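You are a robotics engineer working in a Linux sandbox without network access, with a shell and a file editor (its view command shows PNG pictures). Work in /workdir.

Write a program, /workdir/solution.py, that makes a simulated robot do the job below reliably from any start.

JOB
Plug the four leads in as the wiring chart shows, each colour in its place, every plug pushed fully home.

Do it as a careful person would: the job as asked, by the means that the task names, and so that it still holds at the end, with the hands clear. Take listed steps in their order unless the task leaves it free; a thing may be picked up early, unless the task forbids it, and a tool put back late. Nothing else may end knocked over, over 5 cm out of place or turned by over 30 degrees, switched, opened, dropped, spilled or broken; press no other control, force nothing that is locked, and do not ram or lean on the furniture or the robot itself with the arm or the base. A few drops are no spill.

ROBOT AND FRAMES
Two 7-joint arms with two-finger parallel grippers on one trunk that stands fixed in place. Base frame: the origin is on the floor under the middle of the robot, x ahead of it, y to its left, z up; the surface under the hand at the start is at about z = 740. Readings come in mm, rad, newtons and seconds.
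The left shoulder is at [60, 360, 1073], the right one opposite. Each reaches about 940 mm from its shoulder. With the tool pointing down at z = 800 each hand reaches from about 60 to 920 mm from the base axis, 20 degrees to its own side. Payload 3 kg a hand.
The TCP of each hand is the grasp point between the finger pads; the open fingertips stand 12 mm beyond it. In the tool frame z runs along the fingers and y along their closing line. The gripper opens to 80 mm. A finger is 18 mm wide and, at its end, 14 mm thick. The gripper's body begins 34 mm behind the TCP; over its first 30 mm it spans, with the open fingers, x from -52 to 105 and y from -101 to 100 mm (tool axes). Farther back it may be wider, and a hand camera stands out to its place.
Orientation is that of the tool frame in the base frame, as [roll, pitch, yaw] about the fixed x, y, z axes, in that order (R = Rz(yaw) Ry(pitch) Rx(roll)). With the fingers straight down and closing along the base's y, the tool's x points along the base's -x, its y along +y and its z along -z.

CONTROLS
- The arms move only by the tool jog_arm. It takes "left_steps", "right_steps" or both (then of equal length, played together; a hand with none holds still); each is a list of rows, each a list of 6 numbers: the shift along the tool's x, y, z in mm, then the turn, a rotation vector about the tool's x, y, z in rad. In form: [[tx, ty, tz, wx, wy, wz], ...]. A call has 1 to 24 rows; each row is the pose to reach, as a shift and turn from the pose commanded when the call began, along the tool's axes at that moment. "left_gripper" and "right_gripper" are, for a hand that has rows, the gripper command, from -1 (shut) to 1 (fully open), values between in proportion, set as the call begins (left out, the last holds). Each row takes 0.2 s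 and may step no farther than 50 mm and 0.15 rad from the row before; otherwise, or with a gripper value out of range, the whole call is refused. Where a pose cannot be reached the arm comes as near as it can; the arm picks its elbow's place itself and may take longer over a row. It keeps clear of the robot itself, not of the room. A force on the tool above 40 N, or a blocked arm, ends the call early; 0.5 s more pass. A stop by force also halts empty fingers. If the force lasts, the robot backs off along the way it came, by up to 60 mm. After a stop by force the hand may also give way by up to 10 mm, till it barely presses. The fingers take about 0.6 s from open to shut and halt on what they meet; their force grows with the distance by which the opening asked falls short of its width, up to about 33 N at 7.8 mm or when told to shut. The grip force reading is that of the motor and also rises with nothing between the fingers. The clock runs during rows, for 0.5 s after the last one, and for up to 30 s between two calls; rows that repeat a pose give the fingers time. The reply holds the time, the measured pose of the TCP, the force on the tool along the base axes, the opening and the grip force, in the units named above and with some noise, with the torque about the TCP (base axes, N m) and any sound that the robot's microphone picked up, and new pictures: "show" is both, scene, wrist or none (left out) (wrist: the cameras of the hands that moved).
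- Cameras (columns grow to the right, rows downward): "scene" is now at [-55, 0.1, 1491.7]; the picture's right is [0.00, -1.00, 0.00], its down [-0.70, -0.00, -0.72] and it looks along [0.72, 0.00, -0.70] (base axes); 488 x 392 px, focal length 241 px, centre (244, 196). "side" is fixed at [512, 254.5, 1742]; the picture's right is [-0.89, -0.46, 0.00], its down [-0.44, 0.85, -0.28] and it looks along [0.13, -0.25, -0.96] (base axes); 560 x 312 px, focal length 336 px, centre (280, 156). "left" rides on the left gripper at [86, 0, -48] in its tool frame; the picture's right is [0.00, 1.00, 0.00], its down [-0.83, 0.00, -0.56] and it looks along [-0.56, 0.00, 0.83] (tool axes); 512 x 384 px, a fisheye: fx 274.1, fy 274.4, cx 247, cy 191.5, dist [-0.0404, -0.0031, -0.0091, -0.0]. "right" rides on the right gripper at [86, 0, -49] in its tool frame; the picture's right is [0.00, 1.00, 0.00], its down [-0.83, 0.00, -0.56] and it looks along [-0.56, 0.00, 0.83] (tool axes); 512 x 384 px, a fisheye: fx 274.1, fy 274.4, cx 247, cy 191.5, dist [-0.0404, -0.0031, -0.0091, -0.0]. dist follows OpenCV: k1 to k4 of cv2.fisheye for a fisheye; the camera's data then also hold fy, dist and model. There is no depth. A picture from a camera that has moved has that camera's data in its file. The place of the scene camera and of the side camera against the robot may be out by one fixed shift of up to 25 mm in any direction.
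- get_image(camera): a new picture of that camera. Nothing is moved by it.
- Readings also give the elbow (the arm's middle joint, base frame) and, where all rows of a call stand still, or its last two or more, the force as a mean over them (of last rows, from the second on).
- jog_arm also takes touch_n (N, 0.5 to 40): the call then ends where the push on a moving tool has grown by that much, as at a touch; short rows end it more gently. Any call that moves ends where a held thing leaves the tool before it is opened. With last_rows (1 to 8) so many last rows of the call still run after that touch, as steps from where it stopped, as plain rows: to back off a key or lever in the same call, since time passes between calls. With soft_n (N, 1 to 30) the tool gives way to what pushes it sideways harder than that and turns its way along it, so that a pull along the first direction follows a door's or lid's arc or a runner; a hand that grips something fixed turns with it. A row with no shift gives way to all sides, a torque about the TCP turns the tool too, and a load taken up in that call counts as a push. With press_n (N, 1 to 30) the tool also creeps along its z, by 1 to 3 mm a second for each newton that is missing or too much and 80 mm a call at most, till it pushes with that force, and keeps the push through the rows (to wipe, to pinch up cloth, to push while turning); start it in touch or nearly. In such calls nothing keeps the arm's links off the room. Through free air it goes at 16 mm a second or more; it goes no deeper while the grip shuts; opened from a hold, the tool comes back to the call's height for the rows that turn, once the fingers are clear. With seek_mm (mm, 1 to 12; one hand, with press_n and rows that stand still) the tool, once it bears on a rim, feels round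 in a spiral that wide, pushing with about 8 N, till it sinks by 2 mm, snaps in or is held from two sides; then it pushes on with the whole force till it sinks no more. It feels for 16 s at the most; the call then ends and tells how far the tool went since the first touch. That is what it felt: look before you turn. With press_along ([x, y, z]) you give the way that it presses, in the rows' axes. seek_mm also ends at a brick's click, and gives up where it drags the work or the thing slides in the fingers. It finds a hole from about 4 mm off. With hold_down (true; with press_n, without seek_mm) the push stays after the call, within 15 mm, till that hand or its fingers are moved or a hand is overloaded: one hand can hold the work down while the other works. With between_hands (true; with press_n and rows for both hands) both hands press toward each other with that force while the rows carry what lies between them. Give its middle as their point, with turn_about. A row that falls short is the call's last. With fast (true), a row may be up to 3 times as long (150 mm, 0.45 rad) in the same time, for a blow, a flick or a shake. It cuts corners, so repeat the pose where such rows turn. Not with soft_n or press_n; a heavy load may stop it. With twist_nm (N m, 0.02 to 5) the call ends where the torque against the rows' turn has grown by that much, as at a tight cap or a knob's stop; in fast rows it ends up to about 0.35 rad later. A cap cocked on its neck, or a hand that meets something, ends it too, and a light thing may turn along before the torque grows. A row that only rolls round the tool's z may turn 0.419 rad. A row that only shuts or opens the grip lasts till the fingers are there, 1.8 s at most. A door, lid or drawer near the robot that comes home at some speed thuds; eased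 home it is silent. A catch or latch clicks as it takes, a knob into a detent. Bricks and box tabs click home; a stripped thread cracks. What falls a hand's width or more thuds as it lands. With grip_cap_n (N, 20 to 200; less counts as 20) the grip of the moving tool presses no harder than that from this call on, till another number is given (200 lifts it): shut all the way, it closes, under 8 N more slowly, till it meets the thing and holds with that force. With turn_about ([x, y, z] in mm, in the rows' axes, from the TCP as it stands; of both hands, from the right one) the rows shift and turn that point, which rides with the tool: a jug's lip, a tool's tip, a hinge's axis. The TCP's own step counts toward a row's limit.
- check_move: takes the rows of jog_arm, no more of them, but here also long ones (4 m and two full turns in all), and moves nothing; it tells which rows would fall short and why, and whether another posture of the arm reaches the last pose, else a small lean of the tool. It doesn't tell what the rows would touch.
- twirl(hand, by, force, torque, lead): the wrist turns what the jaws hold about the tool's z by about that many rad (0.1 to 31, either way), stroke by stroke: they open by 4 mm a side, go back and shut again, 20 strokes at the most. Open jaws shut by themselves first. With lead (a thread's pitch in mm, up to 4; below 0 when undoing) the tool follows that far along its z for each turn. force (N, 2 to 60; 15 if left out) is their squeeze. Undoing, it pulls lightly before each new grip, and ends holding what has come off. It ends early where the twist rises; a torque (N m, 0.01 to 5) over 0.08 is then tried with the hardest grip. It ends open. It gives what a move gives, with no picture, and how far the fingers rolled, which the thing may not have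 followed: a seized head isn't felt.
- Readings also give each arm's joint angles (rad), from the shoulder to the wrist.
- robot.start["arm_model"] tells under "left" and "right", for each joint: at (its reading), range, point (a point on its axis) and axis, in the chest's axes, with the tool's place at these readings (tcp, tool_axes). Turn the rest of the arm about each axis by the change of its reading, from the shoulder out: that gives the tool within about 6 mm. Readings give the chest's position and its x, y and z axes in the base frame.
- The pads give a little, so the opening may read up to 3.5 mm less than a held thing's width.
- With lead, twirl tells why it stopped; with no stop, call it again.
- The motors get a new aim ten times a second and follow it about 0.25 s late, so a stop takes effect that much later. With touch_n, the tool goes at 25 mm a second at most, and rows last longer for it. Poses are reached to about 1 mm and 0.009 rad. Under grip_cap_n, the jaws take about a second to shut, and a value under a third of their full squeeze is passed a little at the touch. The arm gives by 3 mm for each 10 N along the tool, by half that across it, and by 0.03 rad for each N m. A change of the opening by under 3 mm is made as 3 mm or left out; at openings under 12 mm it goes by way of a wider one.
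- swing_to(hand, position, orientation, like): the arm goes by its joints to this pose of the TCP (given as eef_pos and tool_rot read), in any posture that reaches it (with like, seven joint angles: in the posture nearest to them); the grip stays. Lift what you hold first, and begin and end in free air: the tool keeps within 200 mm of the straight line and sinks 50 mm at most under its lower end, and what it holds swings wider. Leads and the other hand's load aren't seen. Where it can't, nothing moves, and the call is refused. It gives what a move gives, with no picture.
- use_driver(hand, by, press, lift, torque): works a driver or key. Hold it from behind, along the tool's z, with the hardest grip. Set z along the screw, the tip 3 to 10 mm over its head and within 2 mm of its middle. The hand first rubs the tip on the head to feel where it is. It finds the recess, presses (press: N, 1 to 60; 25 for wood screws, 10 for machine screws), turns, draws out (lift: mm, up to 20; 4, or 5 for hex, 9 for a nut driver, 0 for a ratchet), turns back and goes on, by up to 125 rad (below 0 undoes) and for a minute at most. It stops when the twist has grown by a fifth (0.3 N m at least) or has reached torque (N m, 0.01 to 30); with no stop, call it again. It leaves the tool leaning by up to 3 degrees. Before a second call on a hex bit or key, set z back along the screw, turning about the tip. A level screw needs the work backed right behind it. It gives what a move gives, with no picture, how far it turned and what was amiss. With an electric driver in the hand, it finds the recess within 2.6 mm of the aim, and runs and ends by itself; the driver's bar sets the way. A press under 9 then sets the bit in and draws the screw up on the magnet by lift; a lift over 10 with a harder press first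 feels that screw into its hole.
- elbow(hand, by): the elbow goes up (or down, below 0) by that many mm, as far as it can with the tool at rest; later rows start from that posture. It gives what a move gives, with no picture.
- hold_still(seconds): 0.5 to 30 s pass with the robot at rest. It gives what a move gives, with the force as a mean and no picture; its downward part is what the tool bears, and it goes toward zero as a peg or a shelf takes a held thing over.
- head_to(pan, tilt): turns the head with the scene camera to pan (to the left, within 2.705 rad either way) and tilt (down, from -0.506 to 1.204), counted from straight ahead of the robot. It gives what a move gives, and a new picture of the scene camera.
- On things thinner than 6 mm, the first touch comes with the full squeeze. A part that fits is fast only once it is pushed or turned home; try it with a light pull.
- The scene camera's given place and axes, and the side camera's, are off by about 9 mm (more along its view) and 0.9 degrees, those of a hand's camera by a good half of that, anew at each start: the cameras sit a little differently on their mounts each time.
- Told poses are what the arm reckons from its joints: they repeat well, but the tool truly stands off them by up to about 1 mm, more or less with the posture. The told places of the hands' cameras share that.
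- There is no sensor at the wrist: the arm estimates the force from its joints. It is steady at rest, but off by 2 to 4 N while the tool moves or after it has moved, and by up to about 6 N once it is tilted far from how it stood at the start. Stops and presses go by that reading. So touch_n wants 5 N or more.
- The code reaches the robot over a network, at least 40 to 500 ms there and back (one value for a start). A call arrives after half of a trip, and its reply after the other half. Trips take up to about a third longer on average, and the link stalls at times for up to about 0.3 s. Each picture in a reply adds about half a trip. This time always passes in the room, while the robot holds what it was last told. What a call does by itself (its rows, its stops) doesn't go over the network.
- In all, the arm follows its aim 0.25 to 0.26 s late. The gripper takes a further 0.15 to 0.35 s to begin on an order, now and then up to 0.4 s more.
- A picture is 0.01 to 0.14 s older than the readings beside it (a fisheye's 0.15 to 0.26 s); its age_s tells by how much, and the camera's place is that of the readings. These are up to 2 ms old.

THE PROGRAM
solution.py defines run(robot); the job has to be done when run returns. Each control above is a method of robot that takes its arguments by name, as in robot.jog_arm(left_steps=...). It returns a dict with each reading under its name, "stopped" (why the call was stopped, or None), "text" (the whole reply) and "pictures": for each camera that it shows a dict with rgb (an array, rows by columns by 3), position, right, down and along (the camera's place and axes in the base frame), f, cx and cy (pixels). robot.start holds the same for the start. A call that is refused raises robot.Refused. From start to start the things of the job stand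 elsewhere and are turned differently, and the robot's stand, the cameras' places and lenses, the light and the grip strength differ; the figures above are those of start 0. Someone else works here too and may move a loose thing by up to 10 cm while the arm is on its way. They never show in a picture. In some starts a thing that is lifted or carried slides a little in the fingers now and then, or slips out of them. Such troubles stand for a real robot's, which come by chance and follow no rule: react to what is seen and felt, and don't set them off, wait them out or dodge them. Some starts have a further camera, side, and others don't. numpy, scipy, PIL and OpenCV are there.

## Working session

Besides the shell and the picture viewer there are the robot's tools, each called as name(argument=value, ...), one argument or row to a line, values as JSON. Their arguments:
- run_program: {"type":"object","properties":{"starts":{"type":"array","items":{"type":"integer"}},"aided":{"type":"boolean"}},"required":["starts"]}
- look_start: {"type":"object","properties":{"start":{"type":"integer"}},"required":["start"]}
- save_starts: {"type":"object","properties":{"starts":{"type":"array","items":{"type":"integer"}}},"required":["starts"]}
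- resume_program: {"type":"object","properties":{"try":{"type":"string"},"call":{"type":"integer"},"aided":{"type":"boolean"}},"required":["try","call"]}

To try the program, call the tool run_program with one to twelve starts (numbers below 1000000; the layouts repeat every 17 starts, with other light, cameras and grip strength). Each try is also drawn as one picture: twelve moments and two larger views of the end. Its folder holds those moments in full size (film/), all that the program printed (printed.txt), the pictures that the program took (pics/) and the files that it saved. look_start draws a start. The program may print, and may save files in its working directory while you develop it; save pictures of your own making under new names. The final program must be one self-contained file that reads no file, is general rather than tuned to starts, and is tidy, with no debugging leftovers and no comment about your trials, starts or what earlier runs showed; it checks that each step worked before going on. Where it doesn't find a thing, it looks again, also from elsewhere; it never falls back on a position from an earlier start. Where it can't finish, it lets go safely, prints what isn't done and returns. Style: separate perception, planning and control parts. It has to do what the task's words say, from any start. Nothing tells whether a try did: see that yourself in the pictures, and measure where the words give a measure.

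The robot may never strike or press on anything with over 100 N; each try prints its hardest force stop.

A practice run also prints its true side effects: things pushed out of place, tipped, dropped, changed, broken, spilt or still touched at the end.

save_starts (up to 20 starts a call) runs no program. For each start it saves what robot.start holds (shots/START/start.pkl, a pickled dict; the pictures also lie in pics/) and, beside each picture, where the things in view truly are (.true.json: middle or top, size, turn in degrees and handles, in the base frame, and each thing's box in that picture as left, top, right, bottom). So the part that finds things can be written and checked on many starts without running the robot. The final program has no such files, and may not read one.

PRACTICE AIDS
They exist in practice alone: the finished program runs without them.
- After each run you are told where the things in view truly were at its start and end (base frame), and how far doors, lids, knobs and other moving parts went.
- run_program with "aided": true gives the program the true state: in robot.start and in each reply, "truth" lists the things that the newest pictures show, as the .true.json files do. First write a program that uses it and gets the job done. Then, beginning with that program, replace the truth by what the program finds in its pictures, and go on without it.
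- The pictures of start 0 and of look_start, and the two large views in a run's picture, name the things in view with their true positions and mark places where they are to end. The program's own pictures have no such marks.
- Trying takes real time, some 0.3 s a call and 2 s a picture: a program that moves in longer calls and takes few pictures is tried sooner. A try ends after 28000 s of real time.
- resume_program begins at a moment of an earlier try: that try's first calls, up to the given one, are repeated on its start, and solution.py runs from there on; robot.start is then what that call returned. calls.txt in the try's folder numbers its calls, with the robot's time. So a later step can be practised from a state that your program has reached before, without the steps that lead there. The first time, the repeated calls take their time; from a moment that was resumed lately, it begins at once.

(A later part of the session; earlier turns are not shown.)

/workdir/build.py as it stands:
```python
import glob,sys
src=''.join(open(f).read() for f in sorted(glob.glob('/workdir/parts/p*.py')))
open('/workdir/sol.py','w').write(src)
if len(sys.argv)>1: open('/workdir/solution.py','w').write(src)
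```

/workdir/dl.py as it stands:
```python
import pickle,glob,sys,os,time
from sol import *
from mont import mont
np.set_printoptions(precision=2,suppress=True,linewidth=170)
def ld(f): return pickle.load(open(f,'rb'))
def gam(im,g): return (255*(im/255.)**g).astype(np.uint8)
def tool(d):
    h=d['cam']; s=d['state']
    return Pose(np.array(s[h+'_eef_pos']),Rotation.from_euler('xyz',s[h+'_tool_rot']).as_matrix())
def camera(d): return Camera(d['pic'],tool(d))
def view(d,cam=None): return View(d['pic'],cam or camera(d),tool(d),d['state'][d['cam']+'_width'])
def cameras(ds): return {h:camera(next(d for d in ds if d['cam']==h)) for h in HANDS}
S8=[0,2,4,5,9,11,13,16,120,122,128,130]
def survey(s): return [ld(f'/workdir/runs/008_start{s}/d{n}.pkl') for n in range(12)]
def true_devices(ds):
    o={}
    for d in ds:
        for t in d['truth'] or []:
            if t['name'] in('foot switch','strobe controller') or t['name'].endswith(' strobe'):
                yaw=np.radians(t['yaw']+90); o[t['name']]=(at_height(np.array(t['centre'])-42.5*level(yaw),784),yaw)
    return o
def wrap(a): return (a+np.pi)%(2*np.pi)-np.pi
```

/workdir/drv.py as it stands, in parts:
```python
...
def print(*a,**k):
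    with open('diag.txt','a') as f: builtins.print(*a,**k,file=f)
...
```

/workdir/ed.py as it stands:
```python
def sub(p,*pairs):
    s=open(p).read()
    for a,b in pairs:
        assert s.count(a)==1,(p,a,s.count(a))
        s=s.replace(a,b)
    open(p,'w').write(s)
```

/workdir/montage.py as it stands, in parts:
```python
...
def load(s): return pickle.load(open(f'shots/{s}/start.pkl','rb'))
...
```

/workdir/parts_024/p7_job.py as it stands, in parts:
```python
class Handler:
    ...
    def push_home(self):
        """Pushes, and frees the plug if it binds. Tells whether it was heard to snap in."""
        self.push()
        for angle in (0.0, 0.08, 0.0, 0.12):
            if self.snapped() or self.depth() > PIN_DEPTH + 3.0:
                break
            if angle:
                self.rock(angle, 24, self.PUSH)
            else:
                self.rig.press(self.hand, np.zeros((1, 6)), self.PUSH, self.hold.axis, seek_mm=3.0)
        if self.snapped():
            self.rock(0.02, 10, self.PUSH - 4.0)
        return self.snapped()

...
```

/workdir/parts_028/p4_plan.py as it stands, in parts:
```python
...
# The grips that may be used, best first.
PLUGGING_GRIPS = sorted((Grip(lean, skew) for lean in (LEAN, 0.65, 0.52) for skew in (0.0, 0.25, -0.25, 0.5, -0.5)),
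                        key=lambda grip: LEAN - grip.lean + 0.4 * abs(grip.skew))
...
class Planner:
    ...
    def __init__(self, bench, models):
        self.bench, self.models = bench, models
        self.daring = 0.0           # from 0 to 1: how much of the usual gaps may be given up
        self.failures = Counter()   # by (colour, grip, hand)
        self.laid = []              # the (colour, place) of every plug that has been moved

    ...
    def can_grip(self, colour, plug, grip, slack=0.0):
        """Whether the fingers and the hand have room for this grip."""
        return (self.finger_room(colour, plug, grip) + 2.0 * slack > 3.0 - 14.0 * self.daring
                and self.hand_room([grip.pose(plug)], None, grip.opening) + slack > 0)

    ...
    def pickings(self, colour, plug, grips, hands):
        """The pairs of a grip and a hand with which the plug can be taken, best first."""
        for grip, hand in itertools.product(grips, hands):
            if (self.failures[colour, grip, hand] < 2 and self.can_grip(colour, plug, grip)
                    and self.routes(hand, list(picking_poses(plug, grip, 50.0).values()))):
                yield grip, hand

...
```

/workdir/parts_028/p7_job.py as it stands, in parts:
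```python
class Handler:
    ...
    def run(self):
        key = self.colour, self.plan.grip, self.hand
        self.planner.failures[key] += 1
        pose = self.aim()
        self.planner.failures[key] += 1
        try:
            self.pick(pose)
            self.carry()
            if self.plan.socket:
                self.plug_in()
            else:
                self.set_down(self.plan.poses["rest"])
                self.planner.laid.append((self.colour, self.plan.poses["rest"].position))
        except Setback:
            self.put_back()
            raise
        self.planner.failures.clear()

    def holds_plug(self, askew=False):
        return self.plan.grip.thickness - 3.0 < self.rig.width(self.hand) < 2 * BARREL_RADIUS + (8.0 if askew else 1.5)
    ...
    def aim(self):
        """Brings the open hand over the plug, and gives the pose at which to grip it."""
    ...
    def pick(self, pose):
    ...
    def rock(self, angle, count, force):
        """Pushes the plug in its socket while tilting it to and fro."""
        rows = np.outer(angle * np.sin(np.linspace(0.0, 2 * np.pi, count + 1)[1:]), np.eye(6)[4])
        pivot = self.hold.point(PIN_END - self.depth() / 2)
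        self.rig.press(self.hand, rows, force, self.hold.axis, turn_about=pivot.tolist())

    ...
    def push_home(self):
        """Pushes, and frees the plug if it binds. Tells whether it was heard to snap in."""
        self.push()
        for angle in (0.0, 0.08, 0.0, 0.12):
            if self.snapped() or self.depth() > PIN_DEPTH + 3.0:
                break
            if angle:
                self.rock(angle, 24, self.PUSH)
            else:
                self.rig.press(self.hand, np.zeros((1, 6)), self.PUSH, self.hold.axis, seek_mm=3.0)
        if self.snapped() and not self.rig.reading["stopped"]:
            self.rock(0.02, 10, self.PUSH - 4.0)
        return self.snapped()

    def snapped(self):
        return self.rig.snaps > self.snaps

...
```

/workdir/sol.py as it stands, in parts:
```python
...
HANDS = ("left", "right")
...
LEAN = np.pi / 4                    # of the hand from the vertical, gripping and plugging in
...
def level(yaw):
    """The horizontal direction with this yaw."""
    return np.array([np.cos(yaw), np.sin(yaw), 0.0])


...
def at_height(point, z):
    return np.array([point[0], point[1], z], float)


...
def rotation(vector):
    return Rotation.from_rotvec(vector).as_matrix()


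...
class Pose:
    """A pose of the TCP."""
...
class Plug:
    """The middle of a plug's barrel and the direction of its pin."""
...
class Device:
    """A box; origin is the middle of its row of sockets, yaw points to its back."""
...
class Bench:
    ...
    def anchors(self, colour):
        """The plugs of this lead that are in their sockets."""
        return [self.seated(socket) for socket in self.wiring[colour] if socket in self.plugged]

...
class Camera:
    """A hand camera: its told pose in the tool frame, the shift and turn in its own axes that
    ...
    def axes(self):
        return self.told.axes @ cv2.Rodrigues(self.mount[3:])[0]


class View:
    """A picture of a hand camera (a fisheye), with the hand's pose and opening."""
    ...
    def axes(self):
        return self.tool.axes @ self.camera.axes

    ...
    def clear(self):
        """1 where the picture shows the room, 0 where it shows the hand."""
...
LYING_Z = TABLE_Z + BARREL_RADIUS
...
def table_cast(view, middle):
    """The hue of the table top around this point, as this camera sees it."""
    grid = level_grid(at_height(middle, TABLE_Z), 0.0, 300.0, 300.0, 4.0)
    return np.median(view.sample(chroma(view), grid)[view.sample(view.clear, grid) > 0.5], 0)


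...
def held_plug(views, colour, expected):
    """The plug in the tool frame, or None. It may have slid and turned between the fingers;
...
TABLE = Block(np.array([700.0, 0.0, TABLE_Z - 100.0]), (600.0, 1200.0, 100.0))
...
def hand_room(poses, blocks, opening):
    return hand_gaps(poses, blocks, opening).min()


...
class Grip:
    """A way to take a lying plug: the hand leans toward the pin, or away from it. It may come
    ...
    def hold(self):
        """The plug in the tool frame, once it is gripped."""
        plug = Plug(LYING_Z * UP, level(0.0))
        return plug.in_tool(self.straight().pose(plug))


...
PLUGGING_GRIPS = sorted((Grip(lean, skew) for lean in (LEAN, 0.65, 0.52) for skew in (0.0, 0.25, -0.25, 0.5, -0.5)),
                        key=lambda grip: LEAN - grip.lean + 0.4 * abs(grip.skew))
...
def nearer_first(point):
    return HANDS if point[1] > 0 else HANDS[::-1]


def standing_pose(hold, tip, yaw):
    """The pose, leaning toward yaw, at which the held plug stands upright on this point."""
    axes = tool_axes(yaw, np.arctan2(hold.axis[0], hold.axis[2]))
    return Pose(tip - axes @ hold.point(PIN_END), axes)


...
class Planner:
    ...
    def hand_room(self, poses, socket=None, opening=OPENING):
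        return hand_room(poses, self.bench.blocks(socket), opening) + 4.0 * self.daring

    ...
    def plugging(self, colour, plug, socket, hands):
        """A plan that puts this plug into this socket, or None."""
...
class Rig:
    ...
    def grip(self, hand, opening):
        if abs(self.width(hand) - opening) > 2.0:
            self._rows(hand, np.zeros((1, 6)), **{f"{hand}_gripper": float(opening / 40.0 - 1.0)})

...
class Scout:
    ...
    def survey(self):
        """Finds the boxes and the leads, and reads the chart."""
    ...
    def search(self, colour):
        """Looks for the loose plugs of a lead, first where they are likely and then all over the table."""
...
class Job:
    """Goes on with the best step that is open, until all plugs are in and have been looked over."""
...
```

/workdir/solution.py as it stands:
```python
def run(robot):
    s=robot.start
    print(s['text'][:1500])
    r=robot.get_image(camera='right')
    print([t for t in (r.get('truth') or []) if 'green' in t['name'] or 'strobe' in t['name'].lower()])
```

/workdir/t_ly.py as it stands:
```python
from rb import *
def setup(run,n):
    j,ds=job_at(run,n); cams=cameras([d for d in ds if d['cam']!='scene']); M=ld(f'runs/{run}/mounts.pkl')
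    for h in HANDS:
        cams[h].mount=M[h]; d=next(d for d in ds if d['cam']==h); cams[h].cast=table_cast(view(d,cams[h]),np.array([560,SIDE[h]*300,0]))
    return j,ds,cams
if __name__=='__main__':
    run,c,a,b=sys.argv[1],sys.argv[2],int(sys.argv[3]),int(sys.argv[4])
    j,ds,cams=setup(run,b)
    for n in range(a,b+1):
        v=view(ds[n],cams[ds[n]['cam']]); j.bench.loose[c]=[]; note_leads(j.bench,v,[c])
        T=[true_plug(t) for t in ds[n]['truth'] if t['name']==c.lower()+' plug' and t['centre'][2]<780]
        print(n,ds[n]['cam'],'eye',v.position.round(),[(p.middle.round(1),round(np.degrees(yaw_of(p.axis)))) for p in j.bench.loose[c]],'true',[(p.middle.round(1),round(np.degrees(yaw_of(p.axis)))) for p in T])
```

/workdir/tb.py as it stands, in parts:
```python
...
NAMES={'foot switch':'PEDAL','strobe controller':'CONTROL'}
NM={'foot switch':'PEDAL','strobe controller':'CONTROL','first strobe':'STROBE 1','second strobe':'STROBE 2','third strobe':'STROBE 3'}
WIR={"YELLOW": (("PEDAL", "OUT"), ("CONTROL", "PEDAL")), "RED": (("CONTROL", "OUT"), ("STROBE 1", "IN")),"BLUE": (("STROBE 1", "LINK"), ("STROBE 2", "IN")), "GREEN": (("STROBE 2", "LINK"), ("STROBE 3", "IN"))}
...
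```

View /workdir/v/a.png

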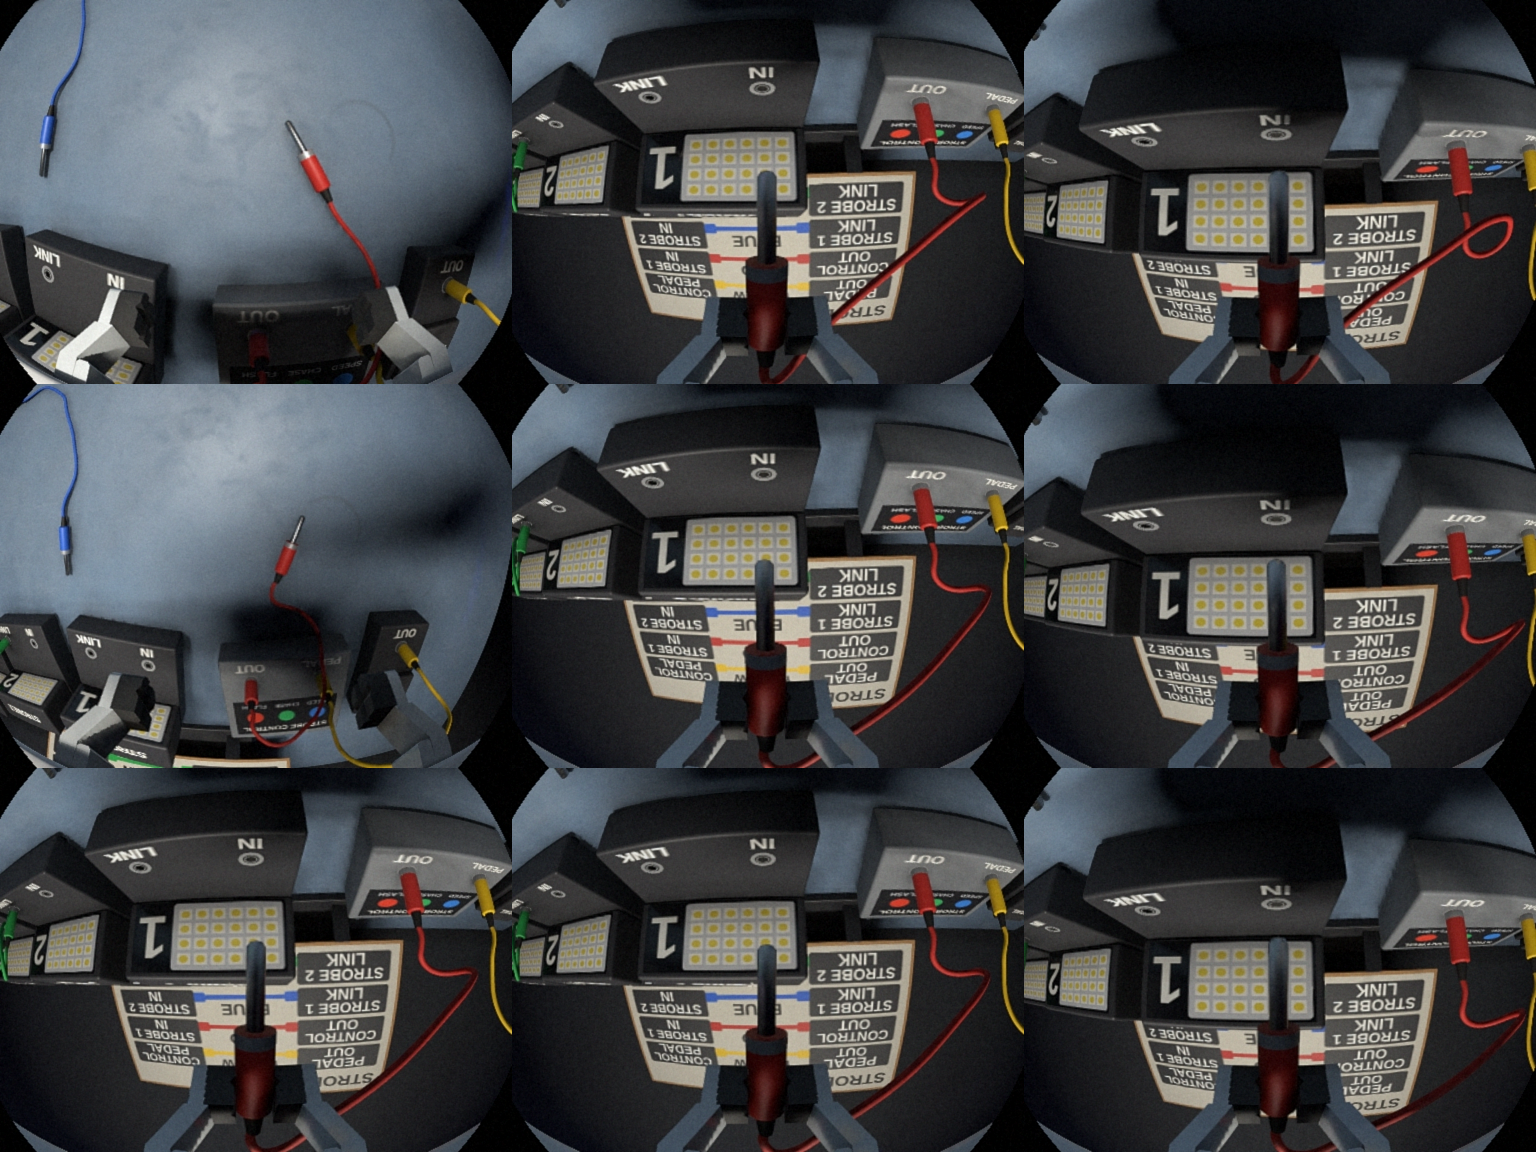

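```bash
cd /workdir && sed -n 1,110p parts/p2_see.py; sed -n 1,103p parts/p2d_hold.py; sed -n 75,260p parts/p1_base.py
```

```text
# ======================================================================================
# Perception
# ======================================================================================

FINE_STEP = 0.25                    # mm to a pixel, where a part of a picture is looked at closely
FINGER_SECTIONS = (((0, 12), (14, 12), (0, -10), (16, -8)), ((2, -10), (16, -6), (12, -36), (30, -30)))
DIGIT_STROKES = {"1": (10, 24, 37, 8, 37, 92, 10, 92, 62, 92),
                 "2": (10, 26, 16, 13, 34, 8, 53, 13, 58, 30, 50, 47, 20, 72, 9, 92, 61, 92),
                 "3": (10, 24, 17, 12, 34, 8, 52, 12, 57, 28, 48, 43, 30, 48,
                       50, 53, 60, 70, 53, 87, 34, 92, 16, 88, 8, 75)}


class Camera:
    """A hand camera: its told pose in the tool frame, the shift and turn in its own axes that
    correct that, the hue that the table top has in its pictures, and by how much a held plug's
    pin has looked longer than it should."""

    def __init__(self, picture, tool):
        axes = np.column_stack([picture["right"], picture["down"], picture["along"]])
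        self.told = Pose(tool.to_tool(picture["position"]), Rotation.from_matrix(tool.axes.T @ axes).as_matrix())
        self.mount = np.zeros(6)
        self.cast = None
        self.pin_excess = []

    @property
    def position(self):
        return self.told.to_base(self.mount[:3])

    @property
    def axes(self):
        return self.told.axes @ cv2.Rodrigues(self.mount[3:])[0]


class View:
    """A picture of a hand camera (a fisheye), with the hand's pose and opening."""

    def __init__(self, picture, camera, tool, opening):
        self.rgb = picture["rgb"]
        self.camera, self.tool, self.opening = camera, tool, opening
        self.focal = np.array([picture["f"], picture["fy"]])
        self.centre = np.array([picture["cx"], picture["cy"]])
        self.lens = np.r_[np.asarray(picture["dist"], float)[::-1], 1.0]

    @property
    def position(self):
        return self.tool.to_base(self.camera.position)

    @property
    def axes(self):
        return self.tool.axes @ self.camera.axes

    def project(self, points):
        local = (np.asarray(points) - self.position) @ self.axes
        radius = np.hypot(local[..., 0], local[..., 1]) + 1e-9
        angle = np.arctan2(radius, local[..., 2])
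        held = np.minimum(angle, 1.3)
        bent = angle * np.polyval(self.lens, held ** 2)
        return local[..., :2] * (bent / radius)[..., None] * self.focal + self.centre

    def rays(self, pixels):
        local = (np.asarray(pixels) - self.centre) / self.focal
        bent = np.linalg.norm(local, axis=-1, keepdims=True) + 1e-9
        angle = bent
        for _ in range(10):
            angle = bent / np.polyval(self.lens, np.minimum(angle, 1.3) ** 2)
        return np.concatenate([local * np.sin(angle) / bent, np.cos(angle)], -1) @ self.axes.T

    def on_level(self, pixels, z):
        """Where the pixels' rays meet the horizontal plane at this height."""
        rays = self.rays(pixels)
        return self.position + rays * ((z - self.position[2]) / np.minimum(rays[..., 2:], -1e-3))

    def sample(self, image, points):
        """The image, which has this picture's layout, at a grid of points in the room."""
        pixels = self.project(points).astype(np.float32)
        return cv2.remap(image, pixels[..., 0], pixels[..., 1], cv2.INTER_LINEAR)

    @cached_property
    def grey(self):
        """The logarithm of the brightness, in which shadows keep their contrast."""
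        return np.log(self.rgb.mean(2, dtype=np.float32) + 12.0)

    @cached_property
    def clear(self):
        """1 where the picture shows the room, 0 where it shows the hand."""
        hand = np.zeros(self.rgb.shape[:2], np.uint8)
        edge = self.project(self.tool.to_base([(20, y, -27) for y in range(-130, 131, 10)]))
        cv2.fillPoly(hand, [np.vstack([edge, [(999, 999), (-999, 999)]]).astype(np.int32)], 1)
        for side, section in itertools.product((-1, 1), FINGER_SECTIONS):
            corners = [(x, side * (self.opening / 2 + y), z) for x in (-10, 10) for y, z in section]
            pixels = self.project(self.tool.to_base(corners)).astype(np.int32)
            cv2.fillConvexPoly(hand, cv2.convexHull(pixels), 1)
        return 1.0 - cv2.dilate(hand, np.ones((17, 17), np.uint8)).astype(np.float32)


# ---- The plug in the hand

def peak(values, places, near, within):
    """The place of the greatest value near this place, finer than the places' spacing."""
    fine = np.arange(near - within, near + within, 0.02)
    return fine[np.argmax(CubicSpline(places, values)(fine))]


def barrel_end(views, colour, grids, along, near):
    """Where the barrel's colour ends toward the pin, and the grids' column of its middle; or
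    None if no barrel is there. The grids run along the plug in steps of FINE_STEP."""
    image = np.mean([view.sample(view.rgb.astype(np.float32), grid) for view, grid in zip(views, grids)], 0)
    hue = (image[..., ::2] - image[..., 1:2]) @ np.array(COLOURS[colour], np.float32)
    hue = cv2.morphologyEx(hue, cv2.MORPH_CLOSE, np.ones((1, 21), np.uint8))      # over the shine
    body = cv2.blur(hue, (round(13.0 / FINE_STEP) | 1, round(9.0 / FINE_STEP) | 1))
    column = body[np.abs(along - near + 8.0) < 8.0].mean(0).argmax()
    profile = hue[:, max(column - 18, 0):column + 19].mean(1)
    rim = peak(-gaussian_filter1d(profile, 0.4 / FINE_STEP, order=1), along, near, 11.0)
    behind = (along > rim - 12.0) & (along < rim - 2.0)
    shade = np.mean([view.sample(tint(view, colour), grid[behind]) for view, grid in zip(views, grids)], 0)
    if shade[:, max(column - 22, 0):column + 23].mean() < 0.2:
        return None
    return rim, body[np.abs(along - rim + 6.0) < 1.0].mean(0).argmax()


def edge_directions(view, grid):
    """The picture's edges as complex numbers, whose angle is twice that of the edge's normal."""
    logs = blurred(np.log(view.sample(view.rgb.astype(np.float32), grid) + 12.0), 0.3 / FINE_STEP)
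    down, right = np.gradient(logs, FINE_STEP, axis=(0, 1))
    return ((right + 1j * down) ** 2).sum(2) / ((right ** 2 + down ** 2).sum(2) + 0.002) ** 0.8


@cache
def tip_pattern():
    """The edge directions of a pin's round end, and against them those of a pin that goes on."""
    radius = 2.8
    down, right = np.mgrid[-32:33, -20:21] * FINE_STEP
    outward = right + 1j * np.maximum(down + radius, 0.0)
    outline = np.exp(-((np.abs(outward) - radius) / 0.5) ** 2 + 2j * np.angle(outward))
    sides = np.exp(-((np.abs(right) - radius) / 0.5) ** 2)
    pattern = np.where(down < -radius, 0.3, 1.0) * outline - 0.3 * sides * (down > 0)
    return pattern / np.abs(pattern).sum()


def pin_ends(views, colour, expected):
    """Where the two ends of collar and pin seem to lie along the plug that is expected in the
    tool frame, from pictures with different things behind it; or None."""
    grid = plane_grid(expected.point(30.0), -expected.axis, np.array([0.0, 1.0, 0.0]), 84.0, 32.0, FINE_STEP)
    along, grids = (grid[:, 0] - expected.middle) @ expected.axis, [view.tool.to_base(grid) for view in views]
    found = barrel_end(views, colour, grids, along, BARREL_HALF)
    if found is None:
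        return None
    rim, column = found
    edges = np.mean([edge_directions(view, grid) for view, grid in zip(views, grids)], 0)
    scores = cv2.filter2D(edges.real, -1, tip_pattern().real) + cv2.filter2D(edges.imag, -1, tip_pattern().imag)
    scores = scores[:, max(column - 5, 0):column + 6].max(1)
    tip = peak(scores, along, rim + 34.5, 7.0)
    on_pin = np.abs(along - rim - 22.0) < 8.0
    shade = np.mean([view.sample(tint(view, colour), grid[on_pin]) for view, grid in zip(views, grids)], 0)
    is_cord = shade[:, max(column - 12, 0):column + 13].max(1).mean() > 0.5
    return np.array([rim, tip]) if np.interp(tip, along, scores) > 0.12 and not is_cord else None


def seeming_ends(plug, expected, eye):
    """What pin_ends gives for this plug, seen from this eye."""
    def facing(axis):
        return np.array([axis[2], 0.0, -axis[0]])
    rays = np.array([plug.point(along) + radius * facing(plug.axis) - eye
                     for along, radius in ((BARREL_HALF, BARREL_RADIUS), (PIN_END, PIN_RADIUS))])
    reach = (expected.middle - eye) @ facing(expected.axis) / (rays @ facing(expected.axis))
    return (eye + rays * reach[:, None] - expected.middle) @ expected.axis


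def gauge_camera(view, colour, hold):
    """Learns from a plug that is gripped, and still lies flat, how long its pin looks."""
    seen = pin_ends([view], colour, hold)
    if seen is not None:
        excess = np.diff(seen - seeming_ends(hold, hold, view.camera.position))[0]
        if abs(excess) < 2.5:
            view.camera.pin_excess.append(excess)


def held_plug(views, colour, expected):
    """The plug in the tool frame, or None. It may have slid and turned between the fingers;
    the length that its pin seems to have tells how far that has come toward the camera."""
    seen, camera = pin_ends(views, colour, expected), views[0].camera
    if seen is None:
        return None
    seen[1] -= np.median(camera.pin_excess or [0.0])

    def moved(slide, turn):
        axis = rotation([0.0, turn, 0.0]) @ expected.axis
        return Plug(expected.point(GRIP_PLACE) + (slide - GRIP_PLACE) * axis, axis)

    def misfit(unknowns):
        error = seeming_ends(moved(*unknowns), expected, camera.position) - seen
        return [error[0], error[1] - error[0], unknowns[1] * 1.5]

    return moved(*least_squares(misfit, np.zeros(2)).x)


    return Rotation.from_matrix(matrix).as_rotvec()


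def tool_axes(yaw, lean, camera_ahead=False):
    """Fingers down, leaning toward yaw, with the camera on that side or on the other."""
    z = level(yaw) * np.sin(lean) - UP * np.cos(lean)
    x = (level(yaw) * np.cos(lean) + UP * np.sin(lean)) * (1 if camera_ahead else -1)
    return np.column_stack([x, np.cross(z, x), z])


@dataclass
class Pose:
    """A pose of the TCP."""
    position: np.ndarray
    axes: np.ndarray

    def shifted(self, shift):
        return Pose(self.position + shift, self.axes)

    def to_base(self, point):
        return self.position + np.asarray(point) @ self.axes.T

    def to_tool(self, point):
        return (np.asarray(point) - self.position) @ self.axes

    def toward(self, other, share):
        turn = rotation_vector(self.axes.T @ other.axes)
        return Pose(self.position + share * (other.position - self.position),
                    self.axes @ rotation(share * turn))

    def steps_to(self, other, shift, turn):
        """How many steps of at most this shift and turn lead to the other pose."""
        angle = np.linalg.norm(rotation_vector(self.axes.T @ other.axes))
        way = np.linalg.norm(other.position - self.position)
        return max(1, int(np.ceil(max(way / shift, angle / turn))))


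@dataclass
class Block:
    """An upright box that the robot must keep clear of."""
    middle: np.ndarray
    half: tuple
    yaw: float = 0.0

    def distance(self, points):
        local = np.abs((points - self.middle) @ rotation(UP * self.yaw)) - self.half
        return np.linalg.norm(np.maximum(local, 0), axis=-1) + np.minimum(local.max(-1), 0)


@dataclass
class Plug:
    """The middle of a plug's barrel and the direction of its pin."""
    middle: np.ndarray
    axis: np.ndarray

    def point(self, along):
        return self.middle + along * self.axis

    def is_like(self, other):
        """Whether the two may be one plug, seen from different sides."""
        return flat_distance(self.middle, other.middle) < 22.0 and self.axis @ other.axis > 0.94

    def in_tool(self, pose):
        return Plug(pose.to_tool(self.middle), self.axis @ pose.axes)

    def in_base(self, pose):
        return Plug(pose.to_base(self.middle), pose.axes @ self.axis)


@dataclass
class Kind:
    """A kind of box: its sockets from left to right, and its parts as (front, back, half
    width, top), measured from the middle of its row of sockets."""
    labels: tuple
    parts: tuple


KINDS = {
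    "PEDAL": Kind(("OUT",), ((-30, 120, 38, DECK_Z), (35, 120, 38, DECK_Z + 14))),
    "CONTROL": Kind(("PEDAL", "OUT"), ((-30, 115, 75, DECK_Z), (42, 90, 60, DECK_Z + 14))),
    "STROBE": Kind(("IN", "LINK"), ((-30, 115, 75, DECK_Z), (55, 115, 75, DECK_Z + 74))),
}


@dataclass
class Device:
    """A box; origin is the middle of its row of sockets, yaw points to its back."""
    kind: str
    origin: np.ndarray
    yaw: float

    def point(self, back, left, up=0.0):
        return self.origin + back * level(self.yaw) + left * level(self.yaw + np.pi / 2) + up * UP

    def socket(self, label):
        labels = KINDS[self.kind].labels
        return self.point(0.0, SOCKET_PITCH * ((len(labels) - 1) / 2 - labels.index(label)))

    def blocks(self):
        return [Block(at_height(self.point((front + back) / 2, 0), (TABLE_Z + top) / 2),
                      ((back - front) / 2, half, (top - TABLE_Z) / 2), self.yaw)
                for front, back, half, top in KINDS[self.kind].parts]


@dataclass
class Bench:
    """What is known of the work. A socket goes by (name of its box, its label)."""
    devices: dict = field(default_factory=dict)     # name -> Device
    wiring: dict = field(default_factory=dict)      # colour -> its two sockets
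    plugged: set = field(default_factory=set)       # the sockets that hold a plug
    proud: dict = field(default_factory=dict)       # socket -> how far its plug may be from home
    loose: dict = field(default_factory=dict)       # colour -> the Plugs lying about
    cords: dict = field(default_factory=dict)       # colour -> points of its lead on the table

    def place(self, socket):
        return self.devices[socket[0]].socket(socket[1])

    def middle(self):
        """The middle of the row of sockets."""
        origins = np.array([device.origin for device in self.devices.values()])
        return np.array([np.median(origins[:, 0]), (origins[:, 1].min() + origins[:, 1].max()) / 2, DECK_Z])

    def colour_of(self, socket):
        return next(colour for colour, ends in self.wiring.items() if socket in ends)

    def open_ends(self, colour):
        return [socket for socket in self.wiring[colour] if socket not in self.plugged]

    def unfinished(self):
        return [colour for colour in self.wiring if self.open_ends(colour)]

    def seated(self, socket):
        return Plug(at_height(self.place(socket), SEATED_Z), -UP)

    def anchors(self, colour):
        """The plugs of this lead that are in their sockets."""
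        return [self.seated(socket) for socket in self.wiring[colour] if socket in self.plugged]

    def blocks(self, without=None):
        """The boxes, the plugs in them (but for one socket) and the chart behind them."""
        blocks = [block for device in self.devices.values() for block in device.blocks()]
        blocks += [Block(self.seated(socket).middle, (radius, radius, top)) for socket in self.plugged - {without}
                   for radius, top in ((BARREL_RADIUS, BARREL_HALF), (3.5, -BOOT_END))]
        return blocks + [Block(np.array([self.middle()[0] + 270.0, 0.0, TABLE_Z]), (100.0, 900.0, 320.0))]

    def cord_blocks(self):
        """The room in which the cords rise from the plugs that are in."""
        return [Block(self.seated(socket).middle, (30.0, 50.0, 130.0)) for socket in self.plugged]
```

```bash
cd /workdir && cat > t_nr.py <<'EOF'
import json,pickle,glob,numpy as np
from PIL import Image
from sol import *
np.set_printoptions(precision=2,suppress=True)
R='runs/028_start39920/pics/'
start=pickle.load(open('runs/029_start39920/start.pkl','rb'))
def tool0(h): return Pose(np.array(start[f'{h}_eef_pos']),Rotation.from_euler('xyz',start[f'{h}_tool_rot']).as_matrix())
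cam=Camera(start['pictures']['left'],tool0('left'))
cam.mount=pickle.load(open('runs/029_start39920/mounts.pkl','rb'))['left']
def view(n):
    p=json.load(open(R+f'{n}_left.json')); p['rgb']=np.array(Image.open(R+f'{n}_left.png').convert('RGB'))
    A=np.column_stack([p['right'],p['down'],p['along']]); ax=Rotation.from_matrix(A@cam.told.axes.T).as_matrix()
    return View(p,cam,Pose(np.array(p['position'])-ax@cam.told.position,ax),13.2)
cam.cast=table_cast(view(383),np.array([560,100,740.]))
for ns in ((365,367,369),(400,402,404),(438,440,442),(475,477,479),(510,512,514)):
    vs=[view(n) for n in ns]
    for lean in (0.52,0.65):
        h=held_plug(vs,'RED',Grip(lean).hold())
        print(ns,lean,None if h is None else (round(np.degrees(np.arctan2(h.axis[0],h.axis[2])),1),h.middle, Grip(lean).hold().middle))
for lean in (.52,.65,LEAN):
  for turn in (0,0.05,0.1,0.15):
    h=Grip(lean).hold(); h=Plug(h.middle,rotation([0,turn,0])@h.axis)
    p=standing_pose(h,np.array([707,60,754.]),-0.15)
    print(lean,turn,round(np.degrees(np.arctan2(h.axis[0],h.axis[2]))),hand_room([p],[TABLE],30), p.position)
EOF
python3 t_nr.py
```

```text
(365, 367, 369) 0.52 (np.float64(65.7), array([2.56, 0.  , 9.63]), array([-1.62,  0.  ,  8.16]))
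(365, 367, 369) 0.65 (np.float64(65.5), array([2.53, 0.  , 9.57]), array([-2.21,  0.  ,  8.37]))
(400, 402, 404) 0.52 (np.float64(63.7), array([0.95, 0.  , 9.16]), array([-1.62,  0.  ,  8.16]))
(400, 402, 404) 0.65 (np.float64(63.5), array([0.94, 0.  , 9.1 ]), array([-2.21,  0.  ,  8.37]))
(438, 440, 442) 0.52 (np.float64(62.9), array([1.4 , 0.  , 9.49]), array([-1.62,  0.  ,  8.16]))
(438, 440, 442) 0.65 (np.float64(63.1), array([1.49, 0.  , 9.45]), array([-2.21,  0.  ,  8.37]))
(475, 477, 479) 0.52 (np.float64(63.6), array([0.69, 0.  , 9.04]), array([-1.62,  0.  ,  8.16]))
(475, 477, 479) 0.65 (np.float64(63.4), array([0.66, 0.  , 8.98]), array([-2.21,  0.  ,  8.37]))
(510, 512, 514) 0.52 (np.float64(63.9), array([2.48, 0.  , 9.88]), array([-1.62,  0.  ,  8.16]))
(510, 512, 514) 0.65 (np.float64(63.7), array([2.45, 0.  , 9.83]), array([-2.21,  0.  ,  8.37]))
0.52 0 60 4.3089340359574635 [699.2   61.18 805.65]
0.52 0.05 63 -1.6617250680113784 [699.08  61.2  805.25]
0.52 0.1 66 -7.483260930536062 [698.98  61.21 804.85]
0.52 0.15 69 -13.141122743757364 [698.9   61.22 804.44]
0.65 0 53 19.28452060066536 [699.09  61.2  806.31]
0.65 0.05 56 13.771201699470225 [698.94  61.22 805.91]
0.65 0.1 58 7.568279990595556 [698.8   61.24 805.5 ]
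0.65 0.15 61 1.4914113174122576 [698.69  61.26 805.08]
0.7853981633974483 0 45 32.30151519016499 [699.24  61.17 807.  ]
0.7853981633974483 0.05 48 27.27637253438286 [699.05  61.2  806.6 ]
0.7853981633974483 0.1 51 22.32802294670887 [698.88  61.23 806.2 ]
0.7853981633974483 0.15 54 17.46883472406148 [698.74  61.25 805.78]
```

```bash
cd /workdir && cat > t_th.py <<'EOF'
import glob,re,collections,numpy as np
D=collections.defaultdict(list); M=0
for f in sorted(glob.glob('runs/02[3-9]_*/diag.txt')):
    lean=None
    for l in open(f):
        m=re.search(r"lean (\S+) skew (\S+) \('(\w+)",l)
        if m: lean=m[1] if m[3]!='move' else None; M+=m[3]=='move'; row=None
        m=re.search(r"theta (\S+)",l)
        if m and lean: row=[float(m[1]),None]; D[lean].append(row)
        m=re.search(r"push .* calls (\d+) (\w+)",l)
        if m and row: row[1]=int(m[1])
for k,v in D.items():
    t=np.array([r[0] for r in v]); print(k,len(v),np.percentile(t,[0,10,50,90,100]),collections.Counter(r[1] for r in v))
print(M)
EOF
python3 t_th.py; grep -h "no room" runs/02[3-9]_*/diag.txt | wc -l
```

```text
0.79 246 [32.2 44.2 45.6 48.4 62.1] Counter({2: 209, None: 20, 3: 10, 1: 5, 4: 1, 5: 1})
0.52 90 [42.1  57.2  60.85 64.43 69.8 ] Counter({2: 62, None: 15, 3: 6, 1: 4, 6: 1, 5: 1, 4: 1})
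0.65 31 [47.  48.7 52.6 54.8 58.2] Counter({2: 26, None: 3, 3: 1, 1: 1})
110
4
```

```bash
cd /workdir && cat t_p2.py | head -60; cat tb.py | head -50; grep -h -A1 "lean 0.52" runs/02[3-9]_*/diag.txt | grep rel | sed 's/.*rel//' | head -40 | tr '\n' ';'
```

```text
from t_ly import *
import time
j,ds,cams=setup('026_start212',100); b=j.bench; P=j.planner
b.plugged={e for c in WIR for e in WIR[c]}-{('STROBE 2','IN')}
v=view(ds[100],cams[ds[100]['cam']]); note_leads(b,v,['BLUE']); p=b.loose['BLUE'][0]; print(p,P.box_room(p.middle),b.anchors('BLUE'))
print([t for t in ds[100]['truth'] if 'blue' in t['name']])
for d in (0,.5,1):
    P.daring=d
    for g in MOVING_GRIPS:
        pp=list(picking_poses(p,g,50.).values())
        print(d,g,round(P.finger_room('BLUE',p,g),1),round(P.hand_room([g.pose(p)],None,g.opening),1),round(P.hand_room(subdivided(pp,25.,.2)),1),[len(P.routes(h,pp)) for h in HANDS])
    t=time.time(); pl=P.next_step('BLUE',d); print(pl and (pl.grip,pl.hand,pl.socket),time.time()-t, len(P.resting_places('BLUE',p)))
from dl import *
NAMES={'foot switch':'PEDAL','strobe controller':'CONTROL'}
NM={'foot switch':'PEDAL','strobe controller':'CONTROL','first strobe':'STROBE 1','second strobe':'STROBE 2','third strobe':'STROBE 3'}
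WIR={"YELLOW": (("PEDAL", "OUT"), ("CONTROL", "PEDAL")), "RED": (("CONTROL", "OUT"), ("STROBE 1", "IN")),"BLUE": (("STROBE 1", "LINK"), ("STROBE 2", "IN")), "GREEN": (("STROBE 2", "LINK"), ("STROBE 3", "IN"))}
def true_plug(t):
    y=np.radians(t['yaw']+90); tl=np.radians(t['tilt']); ax=level(y)*np.sin(tl)-UP*np.cos(tl)
    return Plug(np.array(t['centre'])-11*ax,ax)
class R: pass
def job_for(s):
    ds=survey(s); r=R(); r.start=ld(f'runs/008_start{s}/start.pkl'); r.start["pictures"]={h:ds[0]["pic"] for h in HANDS}; j=Job(r); b=j.bench
    for n,(p,y) in true_devices(ds).items(): b.devices[NM[n]]=Device(NAMES.get(n,'STROBE'),p,y)
    b.wiring=WIR
    cams=cameras(ds)
    for h in HANDS: cams[h].mount=ld('mounts.pkl')[s][h]
    for n in (0,2,3,4,1,6,8,9,10,7):
        v=view(ds[n],cams[ds[n]['cam']])
        if v.camera.cast is None: v.camera.cast=table_cast(v,np.array([560,v.position[1]*.7,0]))
        note_leads(b,v,COLOURS)
    return j
 [-156.  -49.] dir 153; [-124.   30.] dir -139; [-125.   86.] dir 172; [-127.  -28.] dir 178; [-105.   82.] dir -158; [-122.   29.] dir -140; [-143.  -35.] dir 142; [-117.   24.] dir -137; [-104.  116.] dir -173; [-120.   -2.] dir 150; [-128.   38.] dir -144; [-125.   21.] dir -140; [-130.   49.] dir -139; [-132.   41.] dir -146; [-126.  -32.] dir 142; [-144.  -52.] dir 146; [-113.   33.] dir -146; [-113.   36.] dir -146; [-116.   22.] dir -134; [-121.   11.] dir 170; [-134.  -30.] dir 138; [-129.  -42.] dir 142; [-110.   25.] dir -136; [-126.   43.] dir -144; [-117.   37.] dir -140; [-115.  -55.] dir 147; [-121.   -8.] dir 132; [-116.  -26.] dir 148; [-122.   28.] dir -136; [-118.  -68.] dir 160; [-119.   33.] dir -139; [-124.   24.] dir 165; [-114.   83.] dir -161; [-122.   17.] dir 143; [-123.   37.] dir -142; [-123.  -52.] dir 149;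 [-119.   29.] dir -147; [-119.   29.] dir -136; [-120.    6.] dir -132; [-120.  -49.] dir 146;
```

```bash
cd /workdir && python3 build.py && cat > t_lean.py <<'EOF'
from tb import *
import sol,glob,re,collections,sys
J={}
res=collections.defaultdict(collections.Counter)
for f in sorted(glob.glob('runs/02[4-6]_*/diag.txt')):
    s=int(f.split('start')[1].split('/')[0])%17
    if s not in J:
        ds=survey(s); r=R(); r.start=ld(f'runs/008_start{s}/start.pkl'); r.start["pictures"]={h:ds[0]["pic"] for h in HANDS}; j=Job(r)
        for n,(p,y) in true_devices(ds).items(): j.bench.devices[NM[n]]=Device(NAMES.get(n,'STROBE'),p,y)
        j.bench.wiring=WIR; J[s]=j
    j=J[s]; b=j.bench; b.plugged=set(); sock=None
    for l in open(f):
        m=re.search(r"(\w+) lean (\S+) skew (\S+) \('([\w ]+)', '?(\w+)",l)
        if m: col,lean,sock=m[1],m[2],(m[4],m[5])
        if l.startswith('   end'): b.plugged.add(sock)
        m=re.search(r"rel \[\s*(\S+?)\s+(\S+?)\s*\] dir (\S+)",l)
        if m and sock[0]!='move' and lean in('0.52',) and b.anchors(col):
            p=Plug(at_height(b.anchors(col)[0].middle+[float(m[1]),float(m[2]),0],LYING_Z),level(np.radians(float(m[3]))))
            for name,leans in (('A',(LEAN,.65,.52)),('B',(LEAN,.68,.58)),('C',(LEAN,.67,.55))):
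                sol.PLUGGING_GRIPS[:]=sorted((Grip(lean, skew) for lean in leans for skew in (0.0, 0.25, -0.25, 0.5, -0.5)),key=lambda grip: LEAN - grip.lean + 0.4 * abs(grip.skew))
                j.planner.daring=0; pl=j.planner.plugging(col,p,sock,nearer_first(p.middle))
                res[name][round(pl.grip.lean,2) if pl and pl.route.cost<4 else None]+=1
    print(f,{k:dict(v) for k,v in res.items()},flush=True)
EOF
timeout 550 python3 t_lean.py | tail -3
```

```text
runs/024_start19/diag.txt {'A': {None: 2}, 'B': {0.58: 1, None: 1}, 'C': {0.55: 2}}
runs/024_start22/diag.txt {'A': {None: 2, 0.65: 1}, 'B': {0.58: 2, None: 1}, 'C': {0.55: 2, None: 1}}Traceback (most recent call last):
  File "/workdir/t_lean.py", line 8, in <module>
    ds=survey(s); r=R(); r.start=ld(f'runs/008_start{s}/start.pkl'); r.start["pictures"]={h:ds[0]["pic"] for h in HANDS}; j=Job(r)
  File "/workdir/dl.py", line 14, in survey
    def survey(s): return [ld(f'/workdir/runs/008_start{s}/d{n}.pkl') for n in range(12)]
                           ~~^^^^^^^^^^^^^^^^^^^^^^^^^^^^^^^^^^^^^^^^
  File "/workdir/dl.py", line 5, in ld
    def ld(f): return pickle.load(open(f,'rb'))
                                  ~~~~^^^^^^^^
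FileNotFoundError: [Errno 2] No such file or directory: '/workdir/runs/008_start12/d0.pkl'
```

```bash
cd /workdir && sed -i "s|ds=survey(s); r=R(); r.start=ld(f'runs/008_start{s}/start.pkl')|d=f[:-8]; ds=[ld(d+f'd{n}.pkl') for n in range(12)]; r=R(); r.start=ld(d+'start.pkl')|" t_lean.py && timeout 570 python3 t_lean.py | tail -2
```

```text
runs/026_start214/diag.txt {'A': {None: 17, 0.65: 4, 0.52: 28, 0.79: 1}, 'B': {0.58: 33, None: 16, 0.79: 1}, 'C': {0.55: 39, None: 10, 0.79: 1}}
runs/026_start216/diag.txt {'A': {None: 17, 0.65: 4, 0.52: 29, 0.79: 2}, 'B': {0.58: 34, None: 16, 0.79: 2}, 'C': {0.55: 40, None: 10, 0.79: 2}}
```

```bash
cd /workdir && python3 - <<'EOF'
from ed import sub
sub('parts/p4_plan.py',
 ("for lean in (LEAN, 0.65, 0.52) for","for lean in (LEAN, 0.67, 0.57) for"),
 ("self.failures = Counter()   # by (colour, grip, hand)","self.failures = Counter()   # by (colour, grip, hand); those after the pick also by the grip's lean"),
 ("""            if (self.failures[colour, grip, hand] < 2 and self.can_grip(colour, plug, grip)
                    and self.routes""","""            if (max(self.failures[colour, key, hand] for key in (grip, grip.lean)) < 2
                    and self.can_grip(colour, plug, grip)
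                    and self.routes"""))
sub('parts/p7_job.py',
 ("""        key = self.colour, self.plan.grip, self.hand
        self.planner.failures[key] += 1
        pose = self.aim()
        self.planner.failures[key] += 1
        try:
            self.pick(pose)
""","""        \"\"\"Each stage counts as a failure until the whole plan has worked.\"\"\"
        failures, grip = self.planner.failures, self.plan.grip
        failures[self.colour, grip, self.hand] += 1
        pose = self.aim()
        failures[self.colour, grip, self.hand] += 1
        try:
            self.pick(pose)
            failures[self.colour, grip.lean, self.hand] += 1
"""),
 ("        self.planner.failures.clear()\n\n    def holds_plug","        failures.clear()\n\n    def holds_plug"),
 ('''        """Pushes, and frees the plug if it binds. Tells whether it was heard to snap in."""''','''        """Pushes, frees the plug if it binds, and ends with a steady push, since the snap comes just
        before it is home. Tells whether it was heard to snap in."""'''),
 ("""        if self.snapped() and not self.rig.reading["stopped"]:
            self.rock(0.02, 10, self.PUSH - 4.0)
""","""        if self.snapped():
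            self.rock(0.02, 20 if self.rig.reading["stopped"] else 10, self.PUSH - 4.0)
"""))
EOF
python3 build.py; python3 mv.py runs/029_start49240 | head -30; cat runs/029_start49240/diag.txt | cut -c1-170
```

```text
== runs/029_start49240
[c34 d11] wiring ok True True
[c34 d11] GREEN lean 0.79 skew 0.00 ('STROBE 2', 'LINK') left cost 1.0 yaw -0.45 daring 0.0 t 66.7
   aim [c42 d13] err along 1.7 across -0.2 up 0.0 yaw 0 tilt 90
   sight [c62 d17] theta 46.3 true tilt 4 centre err [1.5 0.2 1.8] socket err [0.6 0.1] w 13.1
   push [c66 d17] from 9.0 to 30.5 calls 2 True [-3.9  6.8 21.2]
   end [c69 d18] [695.0, -197.0, 792.0] 1
[c73 d19] GREEN lean -0.79 skew 0.00 ('move', False, array([-249.,  -12.])) right cost 1.8 yaw 0.05 daring 0.0 t 130.8
   aim [c85 d21] err along 1.4 across 0.2 up 0.0 yaw -0 tilt 90 rel [-91. -34.] dir 141
[c99 d22] GREEN lean 0.79 skew 0.00 ('STROBE 3', 'IN') right cost 4.0 yaw 0.30 daring 0.0 t 177.7
   aim [c106 d24] err along 1.3 across 0.6 up 0.0 yaw 0 tilt 90 rel [-168.  -17.] dir 147
   sight [c120 d27] theta 45.2 true tilt 0 centre err [0.7 0.9 0.1] socket err [ 1.6 -0.2] w 13.1
   push [c124 d27] from 10.1 to 29.2 calls 2 True [-4.8  2.6 20.9]
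   end [c127 d28] [751.0, -299.0, 792.0] 0
[c127 d28] BLUE lean 0.79 skew 0.00 ('STROBE 1', 'LINK') right cost 2.5 yaw -0.00 daring 0.0 t 221.4
   aim [c138 d30] err along 1.1 across -0.2 up 0.0 yaw -1 tilt 90
   sight [c160 d34] theta 46.4 true tilt 3 centre err [ 0.9 -0.2  0.6] socket err [ 1.  -0.3] w 13.5
   push [c164 d34] from 10.1 to 29.4 calls 2 True [-6.8 -4.7 20.8]
   end [c167 d35] [740.0, -12.0, 792.0] 1
[c172 d36] BLUE lean 0.00 skew 0.00 ('move', False, array([-230.,  -45.])) right cost 0.2 yaw 3.14 daring 0.0 t 295.9
   aim [c183 d38] err along -1.2 across -0.5 up -8.0 yaw -5 tilt 85 rel [-103.    7.] dir -129
[c197 d39] BLUE lean 0.79 skew 0.50 ('STROBE 2', 'IN') right cost 0.4 yaw 0.15 daring 0.0 t 344.2
   aim [c204 d41] err along 1.4 across -0.0 up 0.0 yaw -1 tilt 90 rel [-167.  -41.] dir -133
   sight [c218 d44] theta 41.1 true tilt 4 centre err [ 0.7 -0.4 -0. ] socket err [0.6 0.6] w 13.3
   push [c222 d44] from 10.3 to 29.6 calls 2 True [-2.2 -3.3 19. ]
   end [c225 d45] [690.0, -117.0, 792.0] 0
[c225 d45] YELLOW lean 0.79 skew 0.00 ('PEDAL', 'OUT') left cost 3.0 yaw -0.60 daring 0.0 t 392.6
   aim [c237 d47] err along 1.9 across 0.8 up 0.0 yaw 0 tilt 90
   sight [c258 d51] theta 45.4 true tilt 0 centre err [ 0.7 -0.8  0.4] socket err [ 0.9 -0.4] w 13.1
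   push [c262 d51] from 10.1 to 28.8 calls 2 True [-0.1  1.4 20.3]
   end [c265 d52] [719.0, 364.0, 792.0] 0
[c270 d53] YELLOW lean -0.30 skew 0.00 ('move', False, array([-231.,  -72.])) left cost 0.3 yaw 0.30 daring 0.0 t 468.9
   aim [c281 d55] err along 0.6 across -0.8 up 0.0 yaw -1 tilt 90 rel [-115.  -26.] dir 143
[c295 d56] YELLOW lean 0.79 skew 0.25 ('CONTROL', 'PEDAL') left cost 1.3 yaw -0.00 daring 0.0 t 513.3
   aim [c302 d58] err along 1.4 across 0.4 up 0.0 yaw 1 tilt 90 rel [-135.  -54.] dir 152
   sight [c316 d61] theta 44.6 true tilt 1 centre err [ 0.9 -1.1  1.4] socket err [0.8 0.5] w 13.5
   push [c320 d61] from 9.6 to 28.9 calls 2 True [-0.7  3.2 19.3]
   end [c323 d62] [729.0, 263.0, 792.0] 1
[c323 d62] RED lean -0.30 skew 0.00 ('move', True, array([574.,  96.])) right cost 0.6 yaw -3.14 daring 0.0 t 556.7
   aim [c337 d64] err along 2.3 across 0.2 up 0.0 yaw 0 tilt 90
[c359 d65] RED lean 0.79 skew 0.00 ('CONTROL', 'OUT') left cost 2.4 yaw -0.30 daring 0.0 t 620.1
   aim [c371 d67] err along 1.9 across 0.2 up 0.0 yaw -0 tilt 90
   sight [c391 d71] theta 45.3 true tilt 0 centre err [1.3 0.2 0.5] socket err [1.3 0.5] w 13.1
   push [c395 d71] from 9.9 to 29.2 calls 2 True [ 1.6  0.3 -0.4]
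   end [c398 d72] [721.0, 184.0, 792.0] 0
[c403 d73] RED lean -0.30 skew 0.00 ('move', False, array([-243.,  -25.])) left cost 0.2 yaw 0.10 daring 0.0 t 696.2
   aim [c413 d75] err along 0.8 across -0.3 up 0.0 yaw 0 tilt 90 rel [-84. -40.] dir 158
[c426 d76] RED lean 0.79 skew 0.00 ('STROBE 1', 'IN') left cost 0.9 yaw -0.00 daring 0.0 t 736.8
   aim [c434 d78] err along 1.9 across 0.7 up 0.0 yaw 1 tilt 89 rel [-186.  -27.] dir 162
   sight [c448 d81] theta 48.4 true tilt 4 centre err [ 0.9 -0.2  0.7] socket err [0.9 0.1] w 13.5
   push [c452 d81] from 9.8 to 28.9 calls 2 True [-1.1  3.2 20.1]
   end [c455 d82] [742.0, 68.0, 792.0] 1
All leads are plugged in as the chart shows.
heights [1.3, 1.0, 0.9, 0.4, 1.5, 1.0, 1.5, 1.8, 1.3, 0.7, -0.2, 1.6, 1.4, 1.6, 1.6, 1.4]
DONE 8 t 820.4 calls 473 pics 87
```

```bash
cd /workdir && cat mv.py; python3 - <<'EOF'
import pickle,glob
last=None
for n in range(87):
    d=pickle.load(open(f'runs/029_start49240/d{n}.pkl','rb'))
    for t in d['truth'] or []:
        if t['name']=='second strobe':
            k=(t['centre'],t['yaw'])
            if k!=last: print(n,d['call'],k); last=k
EOF
```

```text
"""when did the boxes move?"""
import pickle,numpy as np,sys,glob
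np.set_printoptions(precision=1,suppress=True)
for run in sys.argv[1:]:
    last={}; print('==',run)
    for i in range(len(glob.glob(f'runs/{run}/d*.pkl'))):
        d=pickle.load(open(f'runs/{run}/d{i}.pkl','rb'))
        for t in d['truth'] or []:
            if 'plug' in t['name'] or 'yaw' not in t or 'lead' in t['name']: continue
            k=t['name']; v=np.r_[t['centre'],t['yaw']]
            if k in last and np.abs(v-last[k][1]).max()>2.5: print(f'd{last[k][0]}..d{i} c{d["call"]}',k,last[k][1],v)
            last[k]=i,v
0 4 ([735.0, -154.0, 799.0], -86.0)
```

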